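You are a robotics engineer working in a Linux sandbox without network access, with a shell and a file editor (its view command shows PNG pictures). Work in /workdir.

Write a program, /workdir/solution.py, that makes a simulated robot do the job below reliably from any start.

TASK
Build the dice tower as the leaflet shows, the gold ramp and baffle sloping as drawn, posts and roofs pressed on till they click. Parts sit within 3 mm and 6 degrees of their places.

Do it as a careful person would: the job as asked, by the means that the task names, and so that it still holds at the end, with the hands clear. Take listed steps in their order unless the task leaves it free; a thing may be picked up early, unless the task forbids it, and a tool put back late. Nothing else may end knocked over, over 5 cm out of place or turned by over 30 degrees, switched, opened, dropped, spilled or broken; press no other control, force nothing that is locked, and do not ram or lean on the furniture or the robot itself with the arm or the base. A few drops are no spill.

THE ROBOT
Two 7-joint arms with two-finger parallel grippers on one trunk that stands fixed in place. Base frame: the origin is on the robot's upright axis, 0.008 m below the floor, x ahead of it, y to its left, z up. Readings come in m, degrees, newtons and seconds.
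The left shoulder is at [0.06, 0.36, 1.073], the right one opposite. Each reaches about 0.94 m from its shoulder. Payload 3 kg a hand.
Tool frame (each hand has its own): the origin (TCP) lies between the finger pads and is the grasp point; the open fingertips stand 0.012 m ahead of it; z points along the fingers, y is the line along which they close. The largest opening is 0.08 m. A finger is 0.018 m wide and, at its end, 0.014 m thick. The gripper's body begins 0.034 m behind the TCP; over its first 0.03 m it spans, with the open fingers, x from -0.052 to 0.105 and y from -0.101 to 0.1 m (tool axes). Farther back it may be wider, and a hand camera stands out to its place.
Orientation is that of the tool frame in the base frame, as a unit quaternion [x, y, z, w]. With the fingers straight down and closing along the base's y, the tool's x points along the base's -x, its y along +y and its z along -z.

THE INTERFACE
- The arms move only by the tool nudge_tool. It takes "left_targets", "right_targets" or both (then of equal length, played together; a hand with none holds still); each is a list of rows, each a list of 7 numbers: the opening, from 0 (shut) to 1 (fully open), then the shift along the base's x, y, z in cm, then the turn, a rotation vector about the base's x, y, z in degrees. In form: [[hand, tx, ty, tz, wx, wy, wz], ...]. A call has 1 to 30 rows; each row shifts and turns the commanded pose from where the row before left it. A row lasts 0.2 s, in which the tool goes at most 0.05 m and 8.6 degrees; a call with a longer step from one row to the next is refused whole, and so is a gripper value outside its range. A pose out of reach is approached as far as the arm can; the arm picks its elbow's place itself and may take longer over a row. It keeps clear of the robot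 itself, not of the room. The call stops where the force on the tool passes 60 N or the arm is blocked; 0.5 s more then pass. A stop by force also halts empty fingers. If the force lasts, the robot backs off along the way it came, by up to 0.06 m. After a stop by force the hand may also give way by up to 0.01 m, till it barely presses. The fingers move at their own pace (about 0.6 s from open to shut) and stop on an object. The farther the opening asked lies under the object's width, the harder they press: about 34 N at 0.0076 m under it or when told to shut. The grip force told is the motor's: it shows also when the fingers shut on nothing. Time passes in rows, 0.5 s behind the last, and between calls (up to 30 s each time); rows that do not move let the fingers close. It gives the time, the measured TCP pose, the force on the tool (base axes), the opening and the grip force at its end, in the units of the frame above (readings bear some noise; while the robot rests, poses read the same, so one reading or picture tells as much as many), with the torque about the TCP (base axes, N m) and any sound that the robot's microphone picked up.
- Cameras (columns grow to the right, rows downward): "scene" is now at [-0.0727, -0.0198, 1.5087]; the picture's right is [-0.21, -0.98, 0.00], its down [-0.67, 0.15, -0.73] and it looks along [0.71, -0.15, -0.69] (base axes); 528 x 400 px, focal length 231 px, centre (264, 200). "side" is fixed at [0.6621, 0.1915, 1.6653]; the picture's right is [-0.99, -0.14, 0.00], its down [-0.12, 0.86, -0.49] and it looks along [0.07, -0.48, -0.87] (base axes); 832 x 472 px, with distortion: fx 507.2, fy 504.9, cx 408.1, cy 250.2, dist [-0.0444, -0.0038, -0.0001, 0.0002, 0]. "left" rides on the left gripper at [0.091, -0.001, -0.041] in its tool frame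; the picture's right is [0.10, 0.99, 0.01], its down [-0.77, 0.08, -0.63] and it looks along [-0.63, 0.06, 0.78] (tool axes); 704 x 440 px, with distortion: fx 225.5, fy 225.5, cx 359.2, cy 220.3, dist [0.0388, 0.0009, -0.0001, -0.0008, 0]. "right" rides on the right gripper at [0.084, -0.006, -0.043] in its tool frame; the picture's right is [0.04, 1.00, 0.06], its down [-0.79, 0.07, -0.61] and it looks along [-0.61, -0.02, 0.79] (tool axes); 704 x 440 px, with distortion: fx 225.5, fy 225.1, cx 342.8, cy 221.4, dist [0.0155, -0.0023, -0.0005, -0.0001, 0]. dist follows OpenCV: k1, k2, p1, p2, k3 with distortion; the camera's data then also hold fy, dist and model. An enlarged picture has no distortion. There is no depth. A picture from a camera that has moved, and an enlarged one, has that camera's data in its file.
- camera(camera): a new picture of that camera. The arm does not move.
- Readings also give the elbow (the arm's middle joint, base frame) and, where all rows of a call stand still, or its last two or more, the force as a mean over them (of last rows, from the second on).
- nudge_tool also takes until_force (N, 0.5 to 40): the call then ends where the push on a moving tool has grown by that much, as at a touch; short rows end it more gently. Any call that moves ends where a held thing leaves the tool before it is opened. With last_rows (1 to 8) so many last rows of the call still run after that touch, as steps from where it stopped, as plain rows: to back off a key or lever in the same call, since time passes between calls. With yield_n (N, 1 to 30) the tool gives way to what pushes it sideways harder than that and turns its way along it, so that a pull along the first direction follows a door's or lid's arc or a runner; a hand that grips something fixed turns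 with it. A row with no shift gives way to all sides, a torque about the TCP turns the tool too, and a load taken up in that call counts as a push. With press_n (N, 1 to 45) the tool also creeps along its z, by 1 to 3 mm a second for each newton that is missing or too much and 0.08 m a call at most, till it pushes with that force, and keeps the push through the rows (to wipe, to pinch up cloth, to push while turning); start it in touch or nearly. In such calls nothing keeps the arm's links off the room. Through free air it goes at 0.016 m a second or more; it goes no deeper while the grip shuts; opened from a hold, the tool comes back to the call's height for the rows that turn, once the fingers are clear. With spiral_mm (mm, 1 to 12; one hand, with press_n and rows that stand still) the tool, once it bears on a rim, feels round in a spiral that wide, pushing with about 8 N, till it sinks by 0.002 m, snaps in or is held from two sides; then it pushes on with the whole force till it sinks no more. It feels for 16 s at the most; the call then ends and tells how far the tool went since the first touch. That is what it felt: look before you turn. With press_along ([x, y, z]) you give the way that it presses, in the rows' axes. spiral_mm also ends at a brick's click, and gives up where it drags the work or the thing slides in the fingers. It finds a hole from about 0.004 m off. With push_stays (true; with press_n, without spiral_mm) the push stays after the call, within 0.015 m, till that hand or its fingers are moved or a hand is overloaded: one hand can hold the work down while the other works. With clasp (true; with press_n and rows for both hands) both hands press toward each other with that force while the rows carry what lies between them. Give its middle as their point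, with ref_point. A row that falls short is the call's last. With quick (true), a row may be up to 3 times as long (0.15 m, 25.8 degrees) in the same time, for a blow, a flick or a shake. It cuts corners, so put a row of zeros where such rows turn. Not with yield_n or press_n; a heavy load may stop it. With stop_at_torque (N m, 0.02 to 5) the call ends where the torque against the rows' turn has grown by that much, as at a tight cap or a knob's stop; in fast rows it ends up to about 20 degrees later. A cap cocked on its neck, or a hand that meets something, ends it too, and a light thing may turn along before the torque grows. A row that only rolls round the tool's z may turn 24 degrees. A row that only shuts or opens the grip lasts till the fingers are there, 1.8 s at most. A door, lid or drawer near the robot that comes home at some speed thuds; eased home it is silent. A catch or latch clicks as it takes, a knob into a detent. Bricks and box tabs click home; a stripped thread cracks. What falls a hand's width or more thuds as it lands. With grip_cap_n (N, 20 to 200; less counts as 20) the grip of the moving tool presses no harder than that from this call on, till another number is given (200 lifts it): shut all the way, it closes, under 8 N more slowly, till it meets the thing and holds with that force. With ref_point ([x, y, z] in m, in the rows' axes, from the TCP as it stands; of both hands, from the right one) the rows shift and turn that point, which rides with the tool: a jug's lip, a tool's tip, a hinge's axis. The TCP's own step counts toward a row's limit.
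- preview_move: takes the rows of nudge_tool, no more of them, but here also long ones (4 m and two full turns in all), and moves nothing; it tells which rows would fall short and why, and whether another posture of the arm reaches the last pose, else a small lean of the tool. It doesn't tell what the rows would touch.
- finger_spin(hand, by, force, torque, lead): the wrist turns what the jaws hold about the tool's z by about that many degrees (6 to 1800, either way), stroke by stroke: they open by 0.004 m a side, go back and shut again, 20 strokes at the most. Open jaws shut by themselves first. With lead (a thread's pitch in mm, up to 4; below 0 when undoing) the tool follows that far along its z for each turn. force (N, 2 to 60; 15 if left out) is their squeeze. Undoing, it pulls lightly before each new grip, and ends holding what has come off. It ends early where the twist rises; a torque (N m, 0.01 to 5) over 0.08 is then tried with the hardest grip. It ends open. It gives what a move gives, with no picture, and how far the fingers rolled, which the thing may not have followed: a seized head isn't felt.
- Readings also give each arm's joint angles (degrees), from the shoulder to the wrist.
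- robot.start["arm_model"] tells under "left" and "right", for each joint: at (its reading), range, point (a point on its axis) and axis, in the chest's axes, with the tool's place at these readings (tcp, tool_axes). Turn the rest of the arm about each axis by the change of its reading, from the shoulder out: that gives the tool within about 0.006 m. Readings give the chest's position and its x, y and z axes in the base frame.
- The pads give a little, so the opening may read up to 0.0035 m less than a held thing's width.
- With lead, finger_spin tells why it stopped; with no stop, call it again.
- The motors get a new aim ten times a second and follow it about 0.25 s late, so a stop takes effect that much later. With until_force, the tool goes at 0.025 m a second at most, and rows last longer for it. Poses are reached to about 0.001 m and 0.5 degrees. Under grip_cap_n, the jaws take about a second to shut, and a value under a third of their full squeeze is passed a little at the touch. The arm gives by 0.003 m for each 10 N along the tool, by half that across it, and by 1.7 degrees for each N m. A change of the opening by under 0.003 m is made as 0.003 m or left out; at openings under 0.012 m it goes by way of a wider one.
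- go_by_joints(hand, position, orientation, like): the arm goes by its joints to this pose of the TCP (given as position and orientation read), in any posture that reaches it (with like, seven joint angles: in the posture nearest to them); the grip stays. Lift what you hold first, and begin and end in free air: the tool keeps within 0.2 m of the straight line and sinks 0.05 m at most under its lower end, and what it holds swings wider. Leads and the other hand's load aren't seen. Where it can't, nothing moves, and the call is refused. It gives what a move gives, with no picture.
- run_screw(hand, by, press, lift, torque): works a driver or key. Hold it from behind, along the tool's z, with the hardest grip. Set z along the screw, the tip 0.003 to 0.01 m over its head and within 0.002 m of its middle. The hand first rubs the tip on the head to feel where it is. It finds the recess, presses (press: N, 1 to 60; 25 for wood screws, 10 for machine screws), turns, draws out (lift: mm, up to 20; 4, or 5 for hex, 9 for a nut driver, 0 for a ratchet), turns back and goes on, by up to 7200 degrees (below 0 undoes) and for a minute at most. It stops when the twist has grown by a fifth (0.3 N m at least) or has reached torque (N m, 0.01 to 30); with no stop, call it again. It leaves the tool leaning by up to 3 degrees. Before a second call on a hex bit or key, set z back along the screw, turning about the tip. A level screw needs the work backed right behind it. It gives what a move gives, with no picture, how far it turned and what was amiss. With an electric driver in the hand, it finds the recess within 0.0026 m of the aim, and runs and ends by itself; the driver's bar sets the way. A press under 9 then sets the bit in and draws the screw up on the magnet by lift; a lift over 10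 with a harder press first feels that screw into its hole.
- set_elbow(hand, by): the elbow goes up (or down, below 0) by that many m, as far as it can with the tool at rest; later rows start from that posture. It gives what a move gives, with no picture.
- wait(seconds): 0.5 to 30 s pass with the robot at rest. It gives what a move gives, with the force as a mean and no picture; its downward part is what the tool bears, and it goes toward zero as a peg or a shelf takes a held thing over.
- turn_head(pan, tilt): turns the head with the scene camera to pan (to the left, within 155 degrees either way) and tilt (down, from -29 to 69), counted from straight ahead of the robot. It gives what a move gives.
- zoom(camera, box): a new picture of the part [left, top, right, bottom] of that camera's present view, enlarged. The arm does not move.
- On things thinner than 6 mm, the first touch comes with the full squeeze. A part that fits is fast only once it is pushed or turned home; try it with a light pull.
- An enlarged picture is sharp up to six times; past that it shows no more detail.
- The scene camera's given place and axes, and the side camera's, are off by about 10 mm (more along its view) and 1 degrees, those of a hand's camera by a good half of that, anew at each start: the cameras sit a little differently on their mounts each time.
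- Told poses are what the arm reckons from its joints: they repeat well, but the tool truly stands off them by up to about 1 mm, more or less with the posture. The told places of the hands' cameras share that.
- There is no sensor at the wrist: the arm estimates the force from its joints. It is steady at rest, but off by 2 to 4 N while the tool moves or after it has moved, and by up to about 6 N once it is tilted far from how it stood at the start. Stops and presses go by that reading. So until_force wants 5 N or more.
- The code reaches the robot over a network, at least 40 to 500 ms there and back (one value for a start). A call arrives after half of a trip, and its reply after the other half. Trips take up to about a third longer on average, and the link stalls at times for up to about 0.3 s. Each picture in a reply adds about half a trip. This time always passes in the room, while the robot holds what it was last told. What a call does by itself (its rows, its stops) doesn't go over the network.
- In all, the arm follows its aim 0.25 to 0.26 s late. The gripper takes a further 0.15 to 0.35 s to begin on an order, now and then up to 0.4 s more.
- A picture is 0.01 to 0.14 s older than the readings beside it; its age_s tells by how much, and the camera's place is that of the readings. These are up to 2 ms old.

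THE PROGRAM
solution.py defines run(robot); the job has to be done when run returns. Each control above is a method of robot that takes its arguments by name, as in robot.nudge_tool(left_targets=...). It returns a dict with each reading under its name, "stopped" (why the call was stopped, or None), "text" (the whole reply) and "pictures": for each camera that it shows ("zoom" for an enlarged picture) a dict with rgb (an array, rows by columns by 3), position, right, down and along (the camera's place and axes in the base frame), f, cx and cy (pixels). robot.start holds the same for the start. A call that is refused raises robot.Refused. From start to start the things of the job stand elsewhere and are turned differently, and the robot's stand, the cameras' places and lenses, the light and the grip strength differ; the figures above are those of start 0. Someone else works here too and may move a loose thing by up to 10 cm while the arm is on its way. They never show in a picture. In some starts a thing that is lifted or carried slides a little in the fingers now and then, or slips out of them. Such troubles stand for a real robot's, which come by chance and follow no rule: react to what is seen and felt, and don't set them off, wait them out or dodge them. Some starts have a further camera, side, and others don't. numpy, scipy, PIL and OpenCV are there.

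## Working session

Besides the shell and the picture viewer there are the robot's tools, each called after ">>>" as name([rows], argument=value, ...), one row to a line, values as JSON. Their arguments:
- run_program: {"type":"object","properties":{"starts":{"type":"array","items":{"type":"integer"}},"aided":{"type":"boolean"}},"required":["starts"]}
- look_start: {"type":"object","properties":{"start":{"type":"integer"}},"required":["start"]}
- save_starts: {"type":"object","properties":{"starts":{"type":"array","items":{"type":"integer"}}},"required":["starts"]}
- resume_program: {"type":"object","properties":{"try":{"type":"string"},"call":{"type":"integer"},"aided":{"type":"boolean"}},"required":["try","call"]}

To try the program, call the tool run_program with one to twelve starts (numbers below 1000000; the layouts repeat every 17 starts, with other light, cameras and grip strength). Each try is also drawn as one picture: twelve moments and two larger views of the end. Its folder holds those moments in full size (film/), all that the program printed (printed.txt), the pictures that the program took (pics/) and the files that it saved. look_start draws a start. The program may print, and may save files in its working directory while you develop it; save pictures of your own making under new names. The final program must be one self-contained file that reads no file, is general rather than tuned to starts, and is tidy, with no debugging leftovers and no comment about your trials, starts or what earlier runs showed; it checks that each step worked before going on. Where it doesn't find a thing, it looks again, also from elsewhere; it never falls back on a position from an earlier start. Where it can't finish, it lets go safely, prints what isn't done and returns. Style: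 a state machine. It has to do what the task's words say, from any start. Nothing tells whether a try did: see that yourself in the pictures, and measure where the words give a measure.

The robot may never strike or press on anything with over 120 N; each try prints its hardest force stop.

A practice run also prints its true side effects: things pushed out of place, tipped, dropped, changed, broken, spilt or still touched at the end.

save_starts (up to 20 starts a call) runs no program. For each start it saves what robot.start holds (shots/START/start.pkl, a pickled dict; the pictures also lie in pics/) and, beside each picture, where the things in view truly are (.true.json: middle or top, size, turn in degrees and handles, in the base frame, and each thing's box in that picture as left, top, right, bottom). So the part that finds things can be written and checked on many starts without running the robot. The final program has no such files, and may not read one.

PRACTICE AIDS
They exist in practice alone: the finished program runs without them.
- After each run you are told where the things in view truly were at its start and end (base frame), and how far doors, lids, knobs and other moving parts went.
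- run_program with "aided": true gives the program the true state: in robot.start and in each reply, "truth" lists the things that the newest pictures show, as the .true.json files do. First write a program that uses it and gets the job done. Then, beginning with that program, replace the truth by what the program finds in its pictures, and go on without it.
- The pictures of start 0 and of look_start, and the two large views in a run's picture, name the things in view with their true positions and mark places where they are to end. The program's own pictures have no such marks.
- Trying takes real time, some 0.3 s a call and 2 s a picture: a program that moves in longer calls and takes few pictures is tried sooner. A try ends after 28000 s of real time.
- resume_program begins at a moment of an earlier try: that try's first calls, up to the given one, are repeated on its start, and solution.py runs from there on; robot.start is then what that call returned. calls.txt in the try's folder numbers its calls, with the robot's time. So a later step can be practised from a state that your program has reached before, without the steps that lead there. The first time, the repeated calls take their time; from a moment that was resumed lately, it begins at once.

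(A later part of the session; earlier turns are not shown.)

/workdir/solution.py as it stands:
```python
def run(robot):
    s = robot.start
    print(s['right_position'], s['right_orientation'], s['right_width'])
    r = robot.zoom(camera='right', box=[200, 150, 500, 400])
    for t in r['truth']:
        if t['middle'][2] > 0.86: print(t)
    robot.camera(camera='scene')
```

View /tmp/v.png

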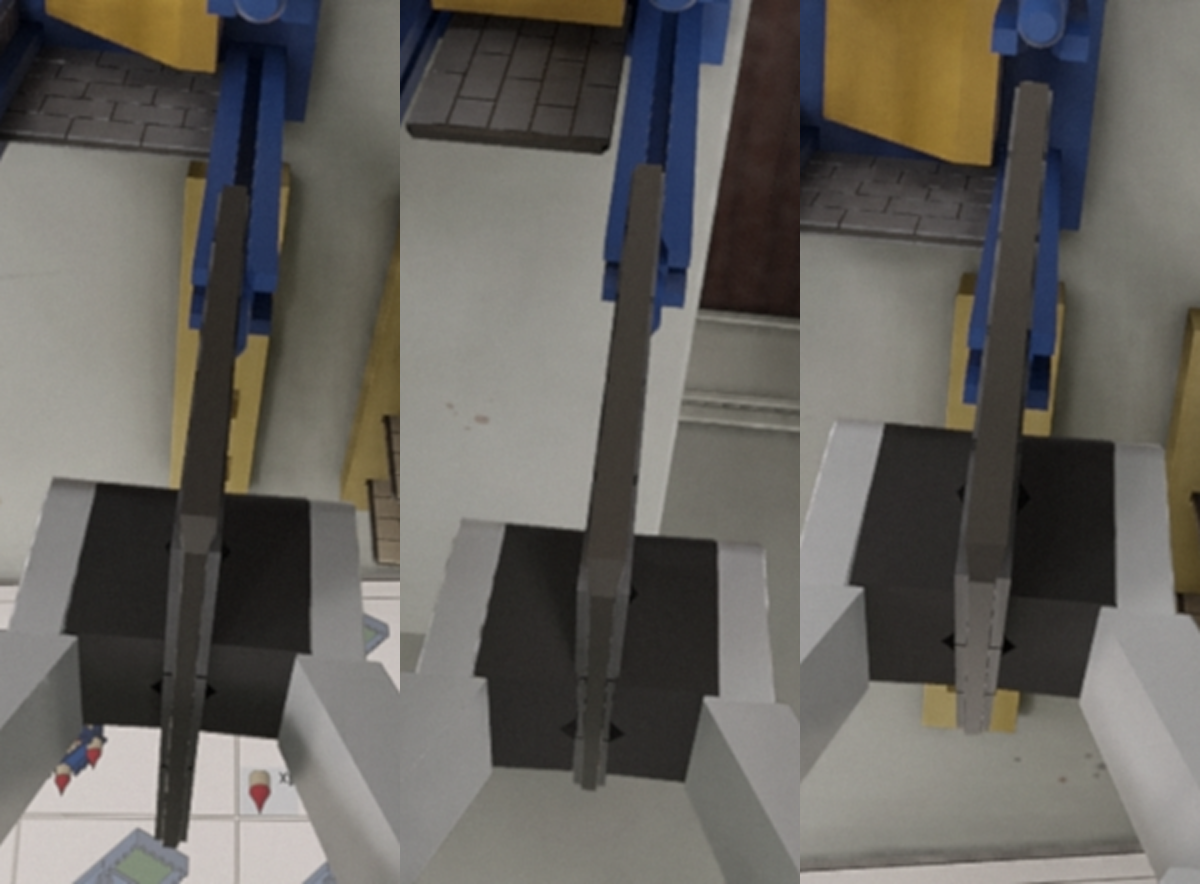

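```bash
cd /workdir && grep -n "^class Shape" -A78 src/10_geometry.py; sed -n 86,100p dev/hooks.py | cut -c1-330; grep -n "PAD_MIDDLE =" src/*.py; ls runs/040_start3014/pics | head -30 | grep png | tr '\n' ' '; ls -d runs/*/views.pkl | wc -l
```

```text
156:class Shape:
157-    """A union of convex solids, with points along the edges that a camera can see."""
158-
159-    def __init__(self, solids, marks=(), scale=1.0, spacing=1.5):
160-        self.solids = [np.asarray(solid, float) * scale for solid in solids]
161-        self.corners = np.vstack(self.solids)
162-        self.middle = (self.corners.min(0) + self.corners.max(0)) / 2
163-        self.radius = length(self.corners - self.middle).max()
164-        meshes = [ConvexHull(solid) for solid in self.solids]
165-        self.planes = [np.unique(mesh.equations.round(6), axis=0) for mesh in meshes]
166-        rows = []
167-        for mesh in meshes:
168-            for face, neighbours in enumerate(mesh.neighbors):
169-                for corner, other in enumerate(neighbours):
170-                    one, two = mesh.equations[face, :3], mesh.equations[other, :3]
171-                    if other > face and one @ two < 0.9999:
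172-                        a, b = mesh.points[np.delete(mesh.simplices[face], corner)]
173-                        rows += self._along(a, b, one, two, spacing)
174-        rows = np.array(rows)
175-        filled = self._filled_around(rows[:, 0], rows[:, 1], rows[:, 2])
176-        smooth = (rows[:, 2] * rows[:, 3]).sum(1) > 0.94
177-        real = np.where(smooth, filled < 0.56, (abs(filled - 0.5) > 0.04) & (filled < 0.9))
178-        rows, smooth, filled = rows[real], smooth[real], filled[real]
179-        drawn = [row for a, b in marks
180-                 for row in self._along(a * scale, b * scale, np.zeros(3), np.zeros(3), spacing)]
181-        rows = np.concatenate([rows, np.reshape(drawn, (-1, 4, 3))])
182-        self.points, self.tangents, self.face_a, self.face_b = rows.transpose(1, 0, 2)
183-        self.smooth = np.r_[smooth, np.zeros(len(drawn), bool)]
184-        self.hollow = np.r_[filled > 0.56, np.zeros(len(drawn), bool)]
185-        self.drawn = np.arange(len(rows)) >= len(smooth)
186-
187-    @staticmethod
188-    def _along(a, b, face_a, face_b, spacing):
189-        count = max(1, int(round(length(b - a) / spacing)))
190-        return [(a + (b - a) * (k + 0.5) / count, unit(b - a), face_a, face_b) for k in range(count)]
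191-
192-    def _filled_around(self, points, tangents, normals):
193-        """The share of a small circle round each edge point that lies in the shape."""
194-        angles = (np.arange(36) + 0.5)[:, None, None] * np.pi / 18
195-        circle = points + 0.1 * (np.cos(angles) * normals + np.sin(angles) * np.cross(tangents, normals))
196-        return (self.distance(circle.reshape(-1, 3)) < 0).reshape(36, -1).mean(0)
197-
198-    def distance(self, points):
199-        """How far each point is outside the shape at least; below zero inside."""
200-        return np.min([(points @ planes[:, :3].T + planes[:, 3]).max(1) for planes in self.planes], axis=0)
201-
202-    def hides(self, points, eye, grow):
203-        """Which points the shape, grown by so much, hides from the eye."""
204-        hidden = np.zeros(len(points), bool)
205-        rays = unit(points - eye)
206-        reach = length(points - eye)
207-        near = np.flatnonzero(length(np.cross(rays, self.middle - eye)) < self.radius + 2 * abs(grow))
208-        for planes in self.planes if len(near) else ():
209-            enter, leave = chord(planes, eye, rays[near], grow)
210-            hidden[near] |= enter.clip(0) < np.minimum(leave, reach[near] - 0.2)
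211-        return hidden
def hyp(): r = _SAVE['refits']; return [r[0], max(r[1:4]), max(r[4:7])] + r[7:] if len(r) > 4 else r
def _note_table(v, arm, *a, **k):
    c = _SAVE.get('crew')
    if c and c.table: _SAVE['views'][-1]['table'] = table_state(c)
spy(Arm, 'look', _note_table)
spy(None, 'refit', lambda r, *a, **k: _SAVE.setdefault('refits', []).append(round(r[1], 2)))
around(Crew, 'sight', lambda c, arm, t, *a: (t.pose.copy(), _SAVE.update(refits=[]))[0], lambda b, r, c, arm, t, *a: log('  sight' if r else '  UNSEEN', t.kind.name, six(inverse(b) @ t.pose)[[0, 1, 2, 5]], _SAVE['refits'][0], _SAVE['share'][:1], vs_truth(t)))
around(Handling, 'grasp', lambda *a: 0, lambda b, r, h: log('  grasped width %.1f/%.1f' % (h.arm.width, h.grip.width), six(h.held @ h.grip.pose), h.arm.reading('contact_force')))
spy(None, 'presence', lambda r, *a: _SAVE.setdefault('pres', []).append(round(r, 2)))
around(Crew, 'sees_seated', lambda *a: _SAVE.update(pres=[]), lambda b, r, c, arm, t: log('  seated' if r else '  NOT SEATED', t.kind.name, _SAVE['pres'], vs_truth(t)))
spy(Crew, '_likeliest', lambda r, c, t, *a: log('    likeliest', [(round(m, 2), carry(p, t.kind.shape.middle).round().tolist(), round(tilt_of(p))) for m, p in r[:1]]))
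spy(Crew, 'seek', lambda r, c, t, near: log('  SEEK', t.kind.name, near.round(), r and brief(t.pose), vs_truth(t)))
around(Handling, 'carry_over', lambda h, *a: _SAVE.update(refits=[]), lambda b, r, h, *a: log('  in hand', six(h.held @ h.grip.pose), hyp(), 'w %.1f' % h.arm.width, vs_truth(h.thing)))
def _aimed(b, r, h, *a):
    _SAVE['target'] = r; log('  aim: hand', six(h.held @ h.grip.pose), 'tower', six(inverse(h.goal) @ r), hyp(), vs_truth(h.thing))
src/20_kit.py:6:PAD_MIDDLE = 3.0
000_left.png 000_right.png 000_scene.png 000_side.png 006_zoom.png 008_zoom.png 011_zoom.png 012_zoom.png 019_zoom.png 021_zoom.png 023_zoom.png 024_zoom.png 028_zoom.png 029_zoom.png 032_zoom.png 91
```

>>> save_starts(starts=[3014])

```text
shots/3014: start.pkl, pics/000_scene.true.json, pics/000_right.true.json, pics/000_left.true.json, pics/000_side.true.json
```

```bash
cd /workdir && wc -l src/* && ls dev && cat dev/build.sh && diff -r src /tmp/src_040
```

```text
   211 src/10_geometry.py
   196 src/20_kit.py
   266 src/30_vision.py
   114 src/35_search.py
   204 src/40_arm.py
   151 src/50_table.py
   488 src/60_scout.py
   435 src/70_planner.py
   263 src/80_handling.py
   146 src/90_job.py
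  2474 total
ba.pkl
ba.py
build.sh
cases.pkl
court.pkl
court2.pkl
court3.pkl
cshow.py
ends.py
exp10.py
exp_reach.py
fix_tables.py
hooks.py
lg.sh
lib0.py
lib1.py
lib2.py
m2.py
m3.py
m4.py
m5.py
m6.py
m_court.py
maps.py
meas.py
miss.py
off.py
pv.py
resume.sh
run_drop.py
run_job.py
run_slips.py
run_survey.py
s1.py
show.py
stat.py
sub.py
t_hand.py
t_hough.py
t_rescue.py
t_seek.py
t_site.py
tables
tools.py
tr.py
x_flat.py
x_slide.py
#!/bin/bash
# usage: build.sh runfile  (dev build)   |  build.sh final
cd /workdir
export OMP_NUM_THREADS=1 OPENBLAS_NUM_THREADS=1
if [ "$1" = final ]; then cat src/[0-9]*.py > /tmp/sol.py; else cat src/[0-9]*.py dev/hooks.py "$@" > /tmp/sol.py; fi
mkdir -p /tmp/t && cd /tmp/t && python3 -c "
import time; t=time.time()
exec(open('/tmp/sol.py').read()); Kit(.96); print('import ok', round(time.time()-t,1))" && cp /tmp/sol.py /workdir/solution.py
diff -r src/40_arm.py /tmp/src_040/40_arm.py
94,96c94,95
<         """Whether the upper arm or the forearm is twisted so far that the joints may come to their ends."""
<         angles = abs(self.reading('joint angles'))
<         return angles[2] > 60 or angles[4] > 125
---
>         """Whether the upper arm is twisted so far that the elbow sinks and the joints come to their ends."""
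>         return abs(self.reading('joint angles')[2]) > 60
181,189c180,184
<     def unwind_to(self, goal):
<         """Goes by the joints to a pose, in an easy posture. Returns whether it got there."""
<         try:
<             self.reply = self.robot.go_by_joints(
<                 hand=self.side, position=(place_of(goal) / 1000).tolist(),
<                 orientation=Rotation.from_matrix(goal[:3, :3]).as_quat().tolist(), like=EASY_POSTURE)
<         except self.robot.Refused:
<             return False
<         return not self.reply['stopped']
---
>     def unwind(self):
>         """Takes an easy posture with the hand where it is."""
>         with contextlib.suppress(self.robot.Refused):
>             self.reply = self.robot.go_by_joints(hand=self.side, position=self.reading('position').tolist(),
>                                                  orientation=self.reading('orientation').tolist(), like=EASY_POSTURE)
diff -r src/60_scout.py /tmp/src_040/60_scout.py
57,60c57
<         """Clears the other arm away, then goes up, across and down to the goal. Returns whether the arm got there.
< 
<         An empty arm that gets stuck or wound up sets out once more from its easy posture.
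<         """
---
>         """Clears the other arm away, then goes up, across and down to the goal. Returns whether the arm got there."""
63,67c60,63
<         arrived = self._go_over(arm, goal, load)
<         if load or arrived and not arm.wound_up:
<             return arrived
<         self.park(arm)
<         return self._go_over(arm, goal)
---
>         if arm.wound_up and not load:
>             self.park(arm)
>         self.out.add(arm)
>         return self._go_over(arm, goal, load)
70,75c66,67
<         station = arm.station(370, 110)
<         arrived = self._go_over(arm, station)
<         if not arrived:
<             arm.rise(70)
<         if not (arm.unwind_to(station) or arrived):
<             raise Trouble(f'the {arm.side} arm does not get out of the way')
---
>         if self._go_over(arm, arm.station(370, 110)):
>             arm.unwind()
79d70
<         self.out.add(arm)
```

```bash
cd /workdir && cat src/80_handling.py
```

```text
# ---------------------------------------------------------------- handling

AS_GRIPPED = (0.3, 0.12, 0.25, 0.08, 0.2, 0)
SLID = (2, 0.12, 2, 0.08, 2, 0)
NEAR_SEAT = (1.5, 1.5, 1, 0.05, 0.05, 0.7)
PADS = shift(z=PAD_MIDDLE)
JIGGLE_N = 20
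NUDGES = np.zeros((3, 3)), ring(0.9, 0, sides=4), ring(1.8, 0, sides=6)


class Handling:
    """One arm at work on one move. Held is the thing's pose in the tool's frame, and origin where it was lifted."""

    def __init__(self, crew, move):
        self.crew, self.table, self.move = crew, crew.table, move
        self.arm, self.thing, self.grip = move.arm, move.thing, move.grip
        self.gripped = self.held = self.origin = None
        self.arm.clicked = False

    @property
    def goal(self):
        return self.table.courtyard.pose @ self.move.goal if self.move.seat else self.move.goal

    def sight(self, thing):
        if not self.crew.sight(self.arm, thing):
            raise Trouble(f'the {thing.kind.name} is not where it was')

    def steer(self, goal, point, tolerance):
        """Nudges the hand till a point, given in its frame, is over where the goal has it, or till it touches."""
        for gain in (1, 0.7, 0.6, 0.5, 0.4):
            pose = self.arm.pose
            at = carry(pose, point)
            off, twist = carry(goal, point) - at, turn_between(pose, goal)
            if length(off * [1, 1, 0.3]) < tolerance and length(twist) < 2 * tolerance:
                return
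            gain = 1 if length(off) > 2 else gain
            if not self.arm.glide(shift(*gain * off) @ about(at, turn(*gain * 0.75 * twist)) @ pose, 4,
                                  until_force=2 * TOUCH_N):
                return

    def approach(self):
        """Brings the fingertips just over the thing and above the grip, looking on the way."""
        arm, thing, grip = self.arm, self.thing, self.grip.pose
        if not self.crew.travel(arm, self.crew.cruising(thing.pose @ grip)):
            self.table.misses.append(thing.pose @ grip)
            raise Trouble(f'the arm does not get to the {thing.kind.name}')
        self.sight(thing)
        above = descent(thing.pose @ grip) if self.grip.width else UP
        clear = thing.corners[:, 2].max() - carry(thing.pose @ grip, FINGER.corners)[:, 2].min()
        if not arm.glide(shift(*above * (clear + 12)) @ thing.pose @ grip):
            raise Trouble(f'something is in the way to the {thing.kind.name}')
        if not (self.crew.sight(arm, thing) or thing.stray):
            raise Trouble(f'the {thing.kind.name} has been moved')
        self.steer(shift(*above * (clear + 4)) @ thing.pose @ grip, place_of(PADS), 0.8)

    def grasp(self):
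        arm, thing, grip = self.arm, self.thing, self.grip
        arm.opening = grip.opening
        self.approach()
        tool = thing.pose @ grip.pose
        self.table.misses.append(tool)
        if not arm.glide(shift(z=-5 * grip.shallow) @ tool, 3, until_force=TOUCH_N) and arm.pose[2, 3] > tool[2, 3] + 3:
            raise Trouble(f'the fingers touch something on the way down to the {thing.kind.name}')
        if grip.shallow:
            arm.rise(0.5)
        else:
            self.steer(tool, place_of(PADS), 0.5)
        arm.set_fingers(0)
        astray = inverse(arm.pose) @ tool
        self.held = self.gripped = (shift(astray[0, 3], 0, astray[2, 3]) @ turn(y=turn_between(np.eye(4), astray)[1])
                                    @ inverse(grip.pose))
        self.feel()
        self.table.misses.pop()

    def feel(self):
        """Makes sure that the thing is still between the fingers."""
        self.thing.pose = self.arm.pose @ self.held
        if self.arm.width < 1 or not (self.grip.rough or -6 < self.arm.width - self.grip.width < 2.5):
            raise Trouble(f'the fingers do not hold the {self.thing.kind.name}')

    def take(self):
        """Grips the thing and draws it out of what it may stand in."""
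        self.grasp()
        self.origin, self.thing.rack = self.thing.pose, None
        out = self.origin[:3, 2] if tilt_of(self.origin) < 25 else UP
        self.arm.glide(shift(*20 * out) @ self.arm.pose, 4)
        self.feel()

    def let_go(self):
        arm = self.arm
        if self.held is not None:
            self.thing.pose, self.held, self.origin = arm.pose @ self.held, None, None
            arm.set_fingers(max(self.grip.opening, arm.width + 9))
        gap = self.crew.cruising(arm.pose)[2, 3] - arm.pose[2, 3]
        arm.rise(12, 4)
        arm.rise(max(gap - 12, 0))

    def tool_for(self, target, height=0.0):
        return shift(z=height) @ target @ inverse(self.held)

    def see_held(self, views, others=(), doubt=0.2):
        """Sees how the thing sits in the fingers.

        One camera leaves much open, so it counts as gripped, or as slid down,
        unless another pose shows a share of its edges that is larger by doubt.
        """
        self.held = self.gripped
        self.feel()
        pairs, pads = pairs_of([self.thing]), self.arm.pose @ PADS
        downs = np.array([way * depth for way in (-UP, pads[:3, 2]) for depth in range(2, 25)])
        anywhere = grid(span(14, 1), [0], span(20, 1)) @ pads[:3, :3].T
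        swings = [turn(*angle * pads[:3, 1]) for angle in span(24, 1.5)]
        found = [refit(pairs, views, others, pads, AS_GRIPPED)]
        for twists, shifts, spread, handicap in (([np.eye(4)], downs, AS_GRIPPED, 0.03), (swings, anywhere, SLID, doubt)):
            guesses = sweep(pairs, views, (), place_of(pads), twists, shifts, 1.2, 3)
            change, share = fits(pairs, views, others, pads, spread, guesses, (1.4, 1.0, 0.6, 0.4))[0]
            found.append((change, share - handicap))
        change, share = max(found, key=lambda fit: fit[1])
        self.held = inverse(self.arm.pose) @ change @ self.thing.pose
        if share > found[0][1] + 0.1:
            self.gripped = self.held
        self.feel()

    def travel(self, target):
        """Carries the thing to above a pose. Returns whether the arm got there."""
        load = [carry(self.held, self.thing.kind.shape.corners)]
        return self.crew.travel(self.arm, self.crew.cruising(self.tool_for(target), load), load)

    def carry_over(self):
        """Carries the thing to above its goal, and sees how it sits in the fingers."""
        thing, arrived = self.thing, self.travel(self.goal)
        self.feel()
        if not arrived:
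            raise Trouble(f'the arm does not get through with the {thing.kind.name}')
        if not self.grip.rough:
            self.see_held([self.arm.look([thing.corners, thing.corners - [0, 0, 12]])])

    def aim(self, doubt):
        """From just above it, sees the seat and the thing in the same pictures. Returns the pose to aim for."""
        arm, thing, tower = self.arm, self.thing, pairs_of(self.table.tower)
        self.feel()
        foot = thing.corners[thing.corners[:, 2] < thing.corners[:, 2].min() + 12]
        views = [arm.look(corners_of([thing, *self.table.tower]), 5), arm.look([foot, foot - [0, 0, 20]], 10)]
        self.see_held(views, tower, doubt)
        mouth = shift(z=self.move.seat.ledges[0]) @ self.goal
        return refit(tower, views, pairs_of([thing]), mouth, NEAR_SEAT)[0] @ self.goal

    def lowest_hold(self):
        """How near its seat the fingers can bring the thing."""
        terrain, slide = Terrain(self.table.all_but(self.thing), self.table.level), self.move.seat.slide
        rises = terrain.rises(self.arm, self.tool_for(self.goal), self.grip.opening)
        return max(rises[rises <= slide], default=slide)

    def height_over(self, target):
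        self.feel()
        return self.thing.pose[2, 3] - target[2, 3]

    def lower(self, target, height):
        """Lowers the thing to this height over the target, or till it touches. Returns the height that it got to."""
        self.arm.rise(height - self.height_over(target), 2, until_force=TOUCH_N)
        return self.height_over(target)

    def jiggle(self):
        """Works the thing past a tight mouth, in small circles under a light push."""
        pose, foot = self.arm.pose, place_of(self.thing.pose)
        circles = [*ring(0.6, 0, sides=4), *ring(1.2, 0, sides=8), np.zeros(3)]
        self.arm.follow([shift(*offset - 0.6 * row * UP) @ about(foot, turn(z=0.8 * np.sin(row))) @ pose
                         for row, offset in enumerate(circles)], until_force=JIGGLE_N)

    def press(self):
        """Presses the thing down, harder each time, till it clicks."""
        arm = self.arm
        for force, step in ((18, 2), (28, 2), (40, 2), (40, 4)):
            if not arm.clicked:
                arm.rise(-force, step, until_force=force)
        return arm.clicked

    def bear_down(self, target):
        """Presses with the fingertips astride the thing's neck, where it can't slide through them."""
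        arm, self.origin = self.arm, None
        arm.set_fingers(self.grip.opening)
        arm.glide(shift(*carry(target, [0, 0, self.move.seat.neck + 8]) - lowest_spot(arm.pose)) @ arm.pose, 4)
        arm.set_fingers(NECK_WIDTH)
        if not self.press():
            raise Trouble(f'the {self.thing.kind.name} does not click')

    def insert(self):
        """Brings the thing home in its seat; where it lands on a ledge, looks and aims anew."""
        arm, seat = self.arm, self.move.seat
        for nudges in NUDGES:
            self.carry_over()
            self.sight(self.table.courtyard)
            low, arm.clicked = self.lowest_hold(), False
            end = low if seat.slide else -6
            for nudge, doubt in zip(nudges, itertools.cycle((0.2, 0.2, 0.03))):
                arm.glide(self.tool_for(self.goal, seat.ledges[0] + 8), 8)
                target = shift(*nudge) @ self.aim(doubt)
                self.steer(self.tool_for(target, seat.ledges[0] + 2.5), place_of(self.held), 0.3)
                if max(low + 1, seat.ledges[-1] / 2) < self.lower(target, end) < seat.ledges[-1] + 3:
                    self.jiggle()
                    self.lower(target, end)
                if arm.clicked or self.height_over(target) < max(5, (low + seat.ledges[-1]) / 2):
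                    if seat.clicks and not self.press():
                        self.bear_down(target)
                    return
        self.table.misses.append(self.goal @ self.grip.pose)
        raise Trouble(f'the {self.thing.kind.name} does not go into its seat')

    def touch_down(self, target):
        """Lowers the thing from above a pose till it is borne."""
        if self.arm.glide(self.tool_for(target, 18), until_force=2 * TOUCH_N):
            self.steer(self.tool_for(target, 15), place_of(self.held), 0.6)
            self.arm.rise(-22, 2, until_force=TOUCH_N)

    def set_down(self):
        """Leaves the thing on the table. If it doesn't show there it may cling to a pad, and is stripped off."""
        arm, thing = self.arm, self.thing
        self.carry_over()
        self.touch_down(self.goal)
        borne = arm.pose
        self.let_go()
        thing.pose = self.goal
        if thing.stands and not (self.grip.rough or self.crew.sight(arm, thing)):
            arm.glide(shift(z=-8) @ borne, 3, until_force=TOUCH_N)
            arm.rise(-4, 2)
            self.let_go()

    def withdraw(self):
        """Puts what the hand still holds back, or else down where it is, and gets clear."""
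        if self.origin is not None:
            self.arm.set_fingers(0)
            if self.arm.width > 1 and self.travel(self.origin):
                self.touch_down(self.origin)
            elif self.arm.width > 1:
                self.arm.rise(self.table.level - self.arm.pose[2, 3], 4, until_force=TOUCH_N)
        self.let_go()

    def slide(self):
        """Slides the courtyard. The hand bears most of its weight, and rises as it sags in the fingers."""
        arm, path = self.arm, self.move.path
        self.grasp()
        arm.rise(5, 2)
        tools = [self.tool_for(pose, lift) for pose, lift in zip(path, np.linspace(5, 9, len(path)))]
        free = arm.follow(arm.through(tools, 5), until_force=3 * TOUCH_N)
        arm.rise(-15, 2, until_force=TOUCH_N)
        self.let_go()
        self.table.put_courtyard(shift(*self.thing.pose[:2, 3], path[0][2, 3]) @ turn(z=yaw_of(self.thing.pose)))
        self.sight(self.thing)
        if not free:
            raise Trouble('the courtyard does not slide all the way')

    def drag(self):
        """Draws the thing over the table with the shut fingers' tips."""
        arm, thing, (start, *path) = self.arm, self.thing, self.move.path
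        arm.opening = 0
        self.approach()
        arm.glide(shift(z=-8) @ thing.pose @ self.grip.pose, 2, until_force=TOUCH_N)
        tools = arm.through([pose @ inverse(start) @ arm.pose for pose in path], 4)
        arm.follow([arm.pose] * 5 + tools, press_n=9, press_along=[0, 0, -1])
        thing.pose = self.goal @ inverse(start) @ thing.pose
        self.let_go()
```

```bash
cd /workdir && cat src/60_scout.py
```

```text
# ----------------------------------------------------------- finding things

ON_TABLE = (4, 4, 0.2, 0, 0, 4)
ALL_YAWS = [turn(z=yaw) for yaw in range(0, 360, 6)]


def flat_shifts(reach, step):
    return grid(span(reach, step), span(reach, step), [0])


def small_yaws(reach, step):
    return [turn(z=yaw) for yaw in span(reach, step)]


def patches(mask, bridge=0):
    """The pixels of each patch in a mask, the largest first; gaps of up to bridge pixels don't part them."""
    joined = cv2.dilate(mask.astype(np.uint8), np.ones((int(bridge) + 1,) * 2))
    count, labels = cv2.connectedComponents(joined)
    found = [np.argwhere(mask & (labels == label))[:, ::-1] for label in range(1, count)]
    return sorted((pixels for pixels in found if len(pixels) > 20), key=len, reverse=True)


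def area_of(points):
    return cv2.contourArea(cv2.convexHull(points[:, :2].astype(np.float32)))


def colour_match(things, view, others):
    """How much of the first thing's outline its colour fills, and how much of a band round them all."""
    kind, per_mm = things[0].kind, view.per_mm(things[0].middle)
    colour = view.coloured(kind.colour)
    free = ~view.covered(others + view.blockers + pairs_of(things[1:]), 2 * per_mm)
    pale = view.covered([(shape, things[0].pose) for shape in kind.pale])
    free &= colour | ~(view.coloured('blue') | view.coloured('red') | pale)
    whole = view.covered(pairs_of(things[:1]))
    band = view.covered(pairs_of(things), 7 * per_mm) & ~view.covered(pairs_of(things), 2 * per_mm)
    return ((colour & whole & free).sum() / max((whole & free).sum(), 0.12 * whole.sum(), 1),
            (colour & band & free).sum() / max((band & free).sum(), 1))


class Crew:
    """Both arms, of which one works at a time, and what their cameras find out about the table."""

    def __init__(self, robot):
        self.arms = [Arm(robot, 'right'), Arm(robot, 'left')]
        self.out = set(self.arms)
        self.table = None
        self.pad_sightings = {}

    def cruising(self, tool, load=()):
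        """The tool's pose raised or lowered till it and its load, given in its frame, just clear everything."""
        lowest = carry(tool, np.vstack([BODY.corners, FINGER.corners, *load]))[:, 2].min()
        return shift(z=self.table.ceiling - lowest) @ tool if self.table else tool

    def travel(self, arm, goal, load=()):
        """Clears the other arm away, then goes up, across and down to the goal. Returns whether the arm got there.

        An empty arm that gets stuck or wound up sets out once more from its easy posture.
        """
        for other in self.out - {arm}:
            self.park(other)
        arrived = self._go_over(arm, goal, load)
        if load or arrived and not arm.wound_up:
            return arrived
        self.park(arm)
        return self._go_over(arm, goal)

    def park(self, arm):
        station = arm.station(370, 110)
        arrived = self._go_over(arm, station)
        if not arrived:
            arm.rise(70)
        if not (arm.unwind_to(station) or arrived):
            raise Trouble(f'the {arm.side} arm does not get out of the way')
        self.out.discard(arm)

    def _go_over(self, arm, goal, load=()):
        self.out.add(arm)
        start = arm.pose
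        height = max(self.cruising(pose, load)[2, 3] for pose in [start] + arm.between(start, goal, 200))
        up, over = (shift(z=max(height - pose[2, 3], 0)) @ pose for pose in (start, goal))
        step = 28 if load else 45
        free = arm.follow(arm.between(start, up, step) + [up] + arm.between(up, over, step) + [over]
                          + arm.between(over, goal, 12) + [goal])
        return free and length(place_of(arm.pose) - place_of(goal)) < 35

    def vantage(self, arm, point, heading=0, distance=290, slants=(18, 34)):
        """A pose from which the arm's camera sees the point, with the hand turned by heading; or None."""
        terrain = Terrain(self.table.things, self.table.level)
        for lean, slant in itertools.product((0, 15, 30), slants):
            attitude = turn(z=arm.bearing(point)) @ turn(y=-lean) @ turn(z=heading) @ DOWN
            seen_at = place_of(arm.mount) + carry(turn(y=-slant), [0, 0, distance])
            tool = shift(*point - carry(attitude, seen_at)) @ attitude
            tool = max(tool, self.cruising(tool), key=lambda pose: pose[2, 3])
            if arm.strain(tool) < np.inf and not terrain.rises(arm, tool, FULLY_OPEN).any():
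                return tool
        return None

    def nearest_arm(self, point):
        return min(self.arms, key=lambda arm: length(point - arm.shoulder) + 60 * (arm not in self.out))

    def views_of(self, corners, headings, arm=None, margin=15, **how):
        middle = (corners.min(0) + corners.max(0)) / 2
        arm = arm or self.nearest_arm(middle)
        poses = [self.vantage(arm, middle, heading, **how) for heading in headings]
        return [arm.look(corners, margin) for pose in poses if pose is not None and self.travel(arm, pose)]

    def overviews(self, near=None):
        """Yields arms and their whole views from station to station, first round and second."""
        right, left = self.arms
        for ahead, offsets in ((530, (-260, -20, 210)), (640, (-330, -130, 110)), (450, (-330, -130, 110))):
            stations = [(arm, arm.station(ahead, offset)) for arm in (right, left) for offset in offsets]
            if near is not None:
                stations.sort(key=lambda station: abs(station[1][1, 3] - near[1]))
            for arm, pose in stations:
                self.travel(arm, pose)
                yield arm, arm.look()

    def calibrate(self, arm):
        """Learns how the camera sits on the hand from the finger pads, and its tint from the table."""
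        for ahead, outward in ((580, -130), (520, -200), (640, -40)):
            self.travel(arm, arm.station(ahead, outward))
            arm.mount_error = np.eye(4)
            sightings = []
            for opening in (14, 46, FULLY_OPEN):
                arm.set_fingers(opening)
                pads = fingers_at(arm.pose, arm.width, PAD)
                view = arm.look([carry(pose, PAD.corners) for _, pose in pads], 14)
                view.blockers = fingers_at(arm.pose, arm.width, LINK)
                sightings.append((view, *edges_of(pads, view, most=300), inverse(view.pose)))
            tries = np.array([shift(*offset) for offset in grid(span(16, 1), span(16, 1), span(18, 3))])
            scores = sum(view.closeness(tries @ told, points[::3], tangents[::3], 1.5 * view.focal / 100)
                         for view, points, tangents, told in sightings)
            arm.mount_error = inverse(tries[scores.argmax()])
            self.pad_sightings[arm] = sightings
            values, matched = adjust(self._pads_seen(arm), (3, 3, 3, 0.2, 0.2, 0.5), (1.5, 1.2, 0.8, 0.5, 0.3, 0.3))
            arm.mount_error = arm.mount_error @ moved(values)
            if np.concatenate(matched).mean() > 0.55:
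                image = arm.look().image
                pixels = image[:len(image) // 2].reshape(-1, 3)
                pixels = pixels[(pixels.min(1) > 0.7 * pixels.max(1)) & (pixels.min(1) > 30) & (pixels.max(1) < 250)]
                if len(pixels):
                    arm.white = np.median(pixels / pixels.mean(1, keepdims=True), axis=0)
                return
        raise Trouble(f'the {arm.side} camera does not make out its fingers')

    def _pads_seen(self, arm):
        return [(view, points, tangents, lambda values, told=told: inverse(arm.mount_error @ moved(values)) @ told)
                for view, points, tangents, told in self.pad_sightings[arm]]

    def find_courtyard(self):
        """Finds the courtyard by its lawn, and from it the table's height and the kit's size."""
        kit = Kit(0.96)
        for arm, wide in self.overviews():
            for pixels in patches(wide.coloured('green'))[:3]:
                pose, eye = self._courtyard_at(kit, arm, wide, pixels)
                if pose is not None and self._measure_courtyard(kit, arm, pose, eye):
                    return
        raise Trouble('the courtyard is nowhere to be seen')

    @staticmethod
    def _courtyard_at(kit, arm, wide, pixels):
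        below = 100 * np.sqrt(7300 / max(area_of(wide.on_level(pixels, wide.eye[2] - 100)), 1))
        lawn = wide.on_level(pixels, wide.eye[2] - below).mean(0)
        if not 220 < below < 600 or length((lawn - arm.shoulder)[:2]) > 900:
            return None, None
        view = arm.look(lawn, 140)
        found = []
        for farther in (0.92, 1.0, 1.08):
            pivot = view.eye + farther * (lawn - view.eye)
            pose = shift(*pivot + np.multiply([98, 0, 10], kit.scale))
            pairs = [(kit.courtyard.shape, pose)]
            guesses = sweep(pairs, [view], (), pivot, ALL_YAWS, flat_shifts(15, 3), 5, 2)
            change, share = fits(pairs, [view], (), pose, (15, 15, 15, 0, 0, 5), guesses, (6, 5, 4, 3, 2, 1.5, 1))[0]
            found.append((share, change @ pose))
        share, pose = max(found, key=lambda fit: fit[0])
        return (pose, view.eye) if share > 0.4 else (None, None)

    def _measure_courtyard(self, kit, arm, pose, eye):
        """One view leaves size and distance open; views from all round settle both, and the camera's tilt."""
        def placed(values):
            return shift(*values[6:9]) @ rough @ turn(z=values[9]) @ swell(1 + values[10] / 100)

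        self.table = Table(kit, pose)
        plinth = carry(pose, box(-90, 56, -56, 56, 0, 0))
        views = self.views_of(plinth, np.array([85, 0, -90, -180]) * arm.outward, arm, 25, slants=(24, 36))
        if len(views) < 3:
            return False
        seen = [(view, *edges_of([(kit.courtyard.shape, pose)], view)) for view in views]
        tries = np.array([about(eye, swell(factor)) for factor in 1 + span(0.14, 0.003)])
        scores = sum(view.closeness(inverse(view.pose) @ tries, points, tangents, 3 * view.per_mm(place_of(pose)))
                     for view, points, tangents in seen)
        rough = tries[scores.argmax()] @ pose
        sightings = [(view, points, tangents,
                      lambda values, view=view: inverse(view.pose @ moved(values)) @ placed(values) @ inverse(pose))
                     for view, points, tangents in seen]
        values, matched = adjust(sightings + self._pads_seen(arm), (2, 2, 2, 0.5, 0.5, 0.5, 5, 5, 5, 3, 2),
                                 (4, 3, 2.5, 2, 1.5, 1, 0.7, 0.5, 0.5))
        if np.concatenate(matched[:len(views)]).mean() < 0.4:
            return False
        arm.mount_error = arm.mount_error @ moved(values)
        final = placed(values)
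        self.table = Table(Kit(kit.scale * final[2, 2]), shift(*place_of(final)) @ turn(z=yaw_of(final)))
        return True

    def find_leaflet(self):
        """The leaflet's card stands behind the parts, and the hands have to keep clear of it."""
        table, leaflet = self.table, self.table.kit.leaflet
        foot = np.r_[table.courtyard.middle[:2] + [220, 0], table.level]
        views, found = [], []
        for _, wide in itertools.islice(self.overviews(near=foot), 5):
            views = views[-1:] + [wide]
            for size in 1.01 + span(0.09, 0.03) if len(views) > 1 else ():
                pose = shift(*foot) @ swell(size)
                pairs = [(leaflet.shape, pose)]
                guesses = sweep(pairs, views, (), foot, small_yaws(36, 3), grid(span(200, 10), span(300, 10), [0]), 10, 2)
                change, share = fits(pairs, views, (), pose, (20, 20, 0, 0, 0, 5), guesses, (16, 12, 9, 7, 5, 4))[0]
                found.append((share, change @ pose))
            share, pose = max(found, key=lambda fit: fit[0], default=(0, None))
            if share > 0.55:
                break
        if share > 0.3:
            table.things.append(Thing(leaflet, pose))

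    def stocked(self, kind, pose):
        """A thing of this kind, and what stands in it if it is a rack."""
        kit = self.table.kit
        stock = {kit.post_rack: kit.post, kit.wall_rack: kit.plain}.get(kind)
        base = Thing(kind, pose)
        return [base] + [Thing(stock, pose @ shift(x * kit.scale, 0, SLOT_FLOOR * kit.scale), rack=base)
                         for x in (SLOTS if stock else ())]

    def hunt(self, wanted, near):
        """Looks from station to station for an upright thing of each wanted kind. Returns the kinds not found."""
        wanted = list(wanted)
        for arm, wide in self.overviews(near):
            self.spot(wanted, arm, wide)
            if not wanted:
                break
        return wanted

    def spot(self, wanted, arm, wide):
        """Tries the wanted kinds on each coloured patch that no known thing accounts for."""
        table = self.table
        per_mm = wide.focal / (wide.eye[2] - table.level)
        for colour in dict.fromkeys(kind.colour for kind in wanted):
            unknown = wide.coloured(colour)
            while kinds := [kind for kind in dict.fromkeys(wanted) if kind.colour == colour]:
                unknown &= ~wide.covered(pairs_of(table.things) + wide.blockers, 4 * per_mm)
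                pixels = next(iter(patches(unknown, 0 if colour == 'red' else 8 * per_mm)), None)
                if pixels is None:
                    break
                things = self._identify(kinds, arm, wide.on_level(pixels, table.level + 10))
                if things:
                    table.things += things
                    wanted.remove(things[0].kind)
                else:
                    unknown[pixels[:, 1], pixels[:, 0]] = False

    def _identify(self, kinds, arm, ground):
        """The things of the first of these kinds that this patch of ground turns out to be."""
        middle, area = ground.mean(0), area_of(ground)
        kinds = [kind for kind in kinds if max(150, 0.2 * area_of(kind.shape.corners)) < area < 150000]
        if (not kinds or abs(middle[1] - arm.pose[1, 3]) > 300
                or min(length((middle - each.shoulder)[:2]) for each in self.arms) > 960):
            return []
        view = arm.look(ground, 35)
        return next(filter(None, (self._recognise(kind, view, ground) for kind in kinds)), [])

    def _recognise(self, kind, view, ground):
        """The things that a part of this kind on this patch of ground makes, if the view bears it out."""
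        others = pairs_of(self.table.things)
        step = float(np.clip(kind.shape.radius / 14, 2, 5))
        middle = np.r_[(ground.min(0) + ground.max(0))[:2] / 2, self.table.level]
        rim = cv2.convexHull((ground - middle)[:, :2].astype(np.float32))
        shifts = flat_shifts(np.ptp(ground, axis=0).max() / 2 + 15, step)
        shifts = shifts[[cv2.pointPolygonTest(rim, (x, y), True) > -15 for x, y, _ in shifts]]
        both = [view, view.stencil(kind.colour)]
        pose = shift(*middle) @ kind.rests[0]
        pairs = pairs_of(self.stocked(kind, pose))
        guesses = sweep(pairs, both, (), middle, ALL_YAWS[:len(ALL_YAWS) // len(kind.turns)], shifts, 1.4 * step, 5)
        best = (0.0, [])
        for change, share in fits(pairs, [view], others, shift(*middle), (4, 4, 0.5, 0, 0, 4), guesses,
                                  (5, 4, 3, 2, 1.4, 1)):
            things = self.stocked(kind, change @ pose)
            fill, spill = colour_match(things, view, others)
            if share > 0.5 and fill > 0.8 and (spill < 0.25 or len(things) > 1):
                least = least_presence(pairs_of(things), [view], others)
                if least > 0.4 and share + least + fill - spill > best[0]:
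                    best = (share + least + fill - spill, things)
        return best[1]

    def inspect_racks(self):
        """Fits the racks from close by and tells their walls apart."""
        kit, table = self.table.kit, self.table
        tints = {}
        for rack in sorted(table.loose(kit.post_rack, kit.wall_rack), key=lambda thing: -thing.pose[1, 3]):
            group = table.group(rack)
            others = pairs_of(table.all_but(*group))
            arm = self.nearest_arm(rack.middle)
            facing = wrap(yaw_of(rack.pose) - arm.bearing(rack.middle), 180)
            views = self.views_of(corners_of(group), (facing - 22, facing + 22), arm, slants=(36,))
            shifts = flat_shifts(8, 1) + [0, 0, table.level - rack.pose[2, 3]]
            guesses = sweep(pairs_of(group), views, others, rack.middle, small_yaws(2, 1), shifts, 1.5, 3)
            change, share = fits(pairs_of(group), views, others, rack.pose, ON_TABLE, guesses, (1.5, 1, 0.7, 0.5))[0]
            if share < 0.35:
                raise Trouble(f'the {rack.kind.name} does not look as it should')
            change = shift(z=table.level - (change @ rack.pose)[2, 3]) @ change
            for thing in group:
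                thing.pose = change @ thing.pose
            for wall in group:
                if wall.kind is kit.plain:
                    tints[wall] = [self._warmth(wall, views, across, heights)
                                   for across, heights in ((26, (42, 44, 46)), (8, (20, 24, 28)))]
        self._tell_walls_apart(tints)

    def _tell_walls_apart(self, tints):
        """The window walls are cream. Of the grey ones, the gate wall lets the rack show through its middle."""
        kit = self.table.kit
        walls = sorted(tints, key=lambda wall: 2 * tints[wall][0] + tints[wall][1])
        for wall in walls[4:]:
            wall.kind = kit.window
        max(walls[:4], key=lambda wall: tints[wall][1]).kind = kit.gate

    def _warmth(self, wall, views, across, heights):
        """How much redder than blue a wall looks there."""
        colours = []
        for view in views:
            side = 2 * np.sign(carry(inverse(wall.pose), view.eye)[0])
            points = carry(wall.pose, grid([side], span(across, 2), heights) * self.table.kit.scale)
            colours.append(view.sample(view.project(points)) / view.white)
        red, _, blue = np.vstack(colours).T
        return float(np.median((red - blue) / (red + blue + 1)))

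    def find_front(self):
        """Finds the table's near edge, which runs across the racks; else keeps behind the nearest thing."""
        table = self.table
        rack = table.loose(table.kit.post_rack)[0].pose
        frame = shift(*place_of(rack)) @ turn(z=wrap(yaw_of(rack), 180))
        nearest = min(carry(inverse(frame), thing.corners)[:, 0].min() for thing in table.things)
        table.front = frame @ shift(nearest)
        line = grid([0], span(220, 4), [0])
        tangents = np.tile([0.0, 1.0, 0.0], (len(line), 1))
        for aside in (-100, 100):
            arm = self.nearest_arm(carry(frame, [0, aside, 0]))
            pose = self.vantage(arm, carry(frame, [nearest - 100, aside, 0]), distance=330)
            if pose is None or not self.travel(arm, pose):
                continue
            view = arm.look()
            for x in np.arange(nearest + 15, nearest - 220, -1):
                tries = np.array([frame @ shift(x, aside) @ turn(z=yaw) for yaw in span(2, 0.5)])
                scores = view.closeness(inverse(view.pose) @ tries, line, tangents, 3)
                if scores.max() > 0.55:
                    table.front = tries[scores.argmax()]
                    return

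    def survey(self):
        for arm in reversed(self.arms):
            self.calibrate(arm)
        self.find_courtyard()
        self.find_leaflet()
        kit = self.table.kit
        missing = self.hunt([kit.post_rack] + 2 * [kit.wall_rack] + [kit.baffle, kit.ramp, kit.crown] + 4 * [kit.roof],
                            near=place_of(self.arms[0].station(0, 400)))
        if missing and missing[0] not in kit.parts:
            raise Trouble(f'the {missing[0].name} is nowhere to be seen')
        self.inspect_racks()
        self.find_front()
        for kind in missing:
            self.table.things.append(Thing(kind, self.table.courtyard.pose))
            self.comb(self.table.things[-1])

    def sight(self, arm, thing, reach=10, twist=6):
        """Looks at a thing and what stands with it, and corrects their place by up to about so much, if they are there."""
        group = self.table.group(thing)
        views = [arm.look(corners_of(group), reach + 2)]
        pairs, others, middle = pairs_of(group), pairs_of(self.table.all_but(*group)), group[0].middle
        step = np.sqrt(reach / 10)
        guesses = sweep(pairs, views, others, middle, small_yaws(twist, step), flat_shifts(reach, step), 1.5 * step, 3)
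        change, share = refit(pairs, views, others, shift(*middle), ON_TABLE)
        farther, better = fits(pairs, views, others, shift(*middle), ON_TABLE, guesses, (2 * step, 2, 1.4, 1, 0.6, 0.4))[0]
        if better > share + 0.05:
            change, share = farther, better - 0.1
        for each in group if share > 0.42 else ():
            each.pose = change @ each.pose
        return share > 0.42

    def visits(self, thing, **how):
        """Yields an arm each time that its camera has come to another side of a thing."""
        arm = self.nearest_arm(thing.middle)
        arm.opening = FULLY_OPEN
        for heading in (0, -90, 90):
            pose = self.vantage(arm, thing.middle, heading, **how)
            if pose is not None and self.travel(arm, pose):
                yield arm

    def views_round(self, corners, margin, slants):
        arm = self.nearest_arm(corners.mean(0))
        arm.opening = FULLY_OPEN
        return self.views_of(corners, np.array([100, 45, -15, -75, -135, -190]) * arm.outward, arm, margin, slants=slants)

    def sees_seated(self, arm, thing):
        """Whether a part shows in its seat, from where the arm is or else from another side."""
        others = pairs_of(self.table.all_but(thing))
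        return any(self.sight(each, thing) and presence(*pairs_of([thing]), [each.look(thing.corners)], others) > 0.5
                   for each in itertools.chain([arm], self.visits(thing)))

    def roll_call(self, doubtful):
        """Looks at everything again and seeks the parts that aren't there; the doubtful one in any case."""
        table, courtyard = self.table, self.table.courtyard
        if not any(self.sight(arm, courtyard, 120, 45) and self.sight(arm, courtyard)
                   for arm in self.visits(courtyard, distance=360)):
            raise Trouble('the courtyard is not found again')
        for part in sorted(table.loose(*table.kit.parts), key=lambda part: part is not doubtful):
            if part is doubtful or not (part.rack or any(self.sight(arm, part) for arm in self.visits(part))):
                self.comb(part)

    def comb(self, part):
        """Seeks a part from field to field, outward from where it is thought to be."""
        fields = part.middle + np.vstack([np.zeros(3), ring(170, 0, sides=6), ring(330, 0, sides=12), ring(490, 0, sides=18)])
        on_table = carry(inverse(self.table.front), fields)[:, 0] > -60
        if not any(self.seek(part, field) for field in fields[on_table]):
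            raise Trouble(f'the {part.kind.name} is nowhere to be seen')

    def seek(self, thing, near):
        """Looks for a part, however it lies, in the field round a point. Returns whether it is there."""
        table, kind = self.table, thing.kind
        middle = np.r_[near[:2], table.level]
        views = self.views_round(middle + box(-100, 100, -100, 100, 0, 40), 0, (22, 34))
        if len(views) < 3:
            return False
        poses = self._guesses(thing, views, middle + flat_shifts(130, CELL / 2))
        poses += [thing.pose] + [table.courtyard.pose @ seat.pose for seat in table.open_seats() if seat.kind is kind]
        found = self._likeliest(thing, poses, views, [np.eye(4)], cube(12, 1.5), (3, 2, 1.4, 1, 0.7))
        found = self._likeliest(thing, distinct(found, kind.shape.middle, 4, 5), views, *FINE_SEARCH)
        for _ in range(2):
            places = np.reshape([carry(pose, kind.shape.middle) for _, pose in found], (-1, 3))
            here = length(places - places[:1]) < 30
            if found and self._confirm(thing, distinct(itertools.compress(found, here), kind.shape.middle, 3, 3)):
                return True
            found = list(itertools.compress(found, ~here))
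        return False

    def _hiders(self, thing):
        """What to leave out of a picture when a part's colour is sought: all else or, if it lies on top, its twins."""
        others = self.table.all_but(thing)
        return pairs_of(others), pairs_of(other for other in others if other.kind is thing.kind)

    def _guesses(self, thing, views, floor):
        """Rough poses of a part over a floor: by its colour for a roof, which has few edges, else by those."""
        table, kind = self.table, thing.kind
        others = pairs_of(table.all_but(thing))
        if kind is table.kit.roof:
            poses = []
            for known in self._hiders(thing):
                spot = coloured_spot(views, kind.colour, floor[::3], known)
                pose = shift(*spot - kind.shape.middle)
                changes = sweep([(kind.shape, pose)], views, others, spot, attitudes(kind, 5), cube(8, 2), 2, 6)
                poses += [change @ pose for change in changes]
            return poses
        points, scores = edges_in_space(views, floor, others)
        voted = list(votes(kind, points, scores, table.level)) if len(points) else []
        upright = [vote for vote in voted if tilt_of(vote[1]) < 25]
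        return distinct(voted, kind.shape.middle, 9, 8) + distinct(upright, kind.shape.middle, 9, 3)

    def _likeliest(self, thing, poses, views, *search):
        """Plausible fits from near these poses with their merits, the best first."""
        kind, others = thing.kind, pairs_of(self.table.all_but(thing))
        found = []
        for share, pose in polish(kind, poses, views, others, *search):
            if share > 0.35 and has_room(kind.shape, pose, others, self.table.level):
                each = np.mean([presence((kind.shape, pose), [view], others) for view in views])
                fills = [colour_match([Thing(kind, pose)], view, known)[0]
                         for view in views for known in self._hiders(thing) if kind.colour]
                merit = (share + each) / 2 - tilt_of(pose) / 2500 - max(0.8 - max(fills, default=1), 0)
                found.append((merit, pose))
        return sorted((fit for fit in found if fit[0] > 0.42), key=lambda fit: -fit[0])

    def _confirm(self, thing, poses):
        """Settles the thing's pose from close by, trying it end for end too. Returns whether it is there."""
        shape = thing.kind.shape
        views = self.views_round(carry(poses[0], shape.corners), 18, (38, 28))
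        poses += [poses[0] @ about(shape.middle - lower * UP, turn(y=180)) for lower in (0, 7)]
        merit, pose = next(iter(self._likeliest(thing, poses, views, *FINE_SEARCH)), (0, None))
        if merit > 0.55:
            thing.pose, thing.rack, thing.stray = settled(shape, pose, self.table.level), None, True
        return merit > 0.55
```

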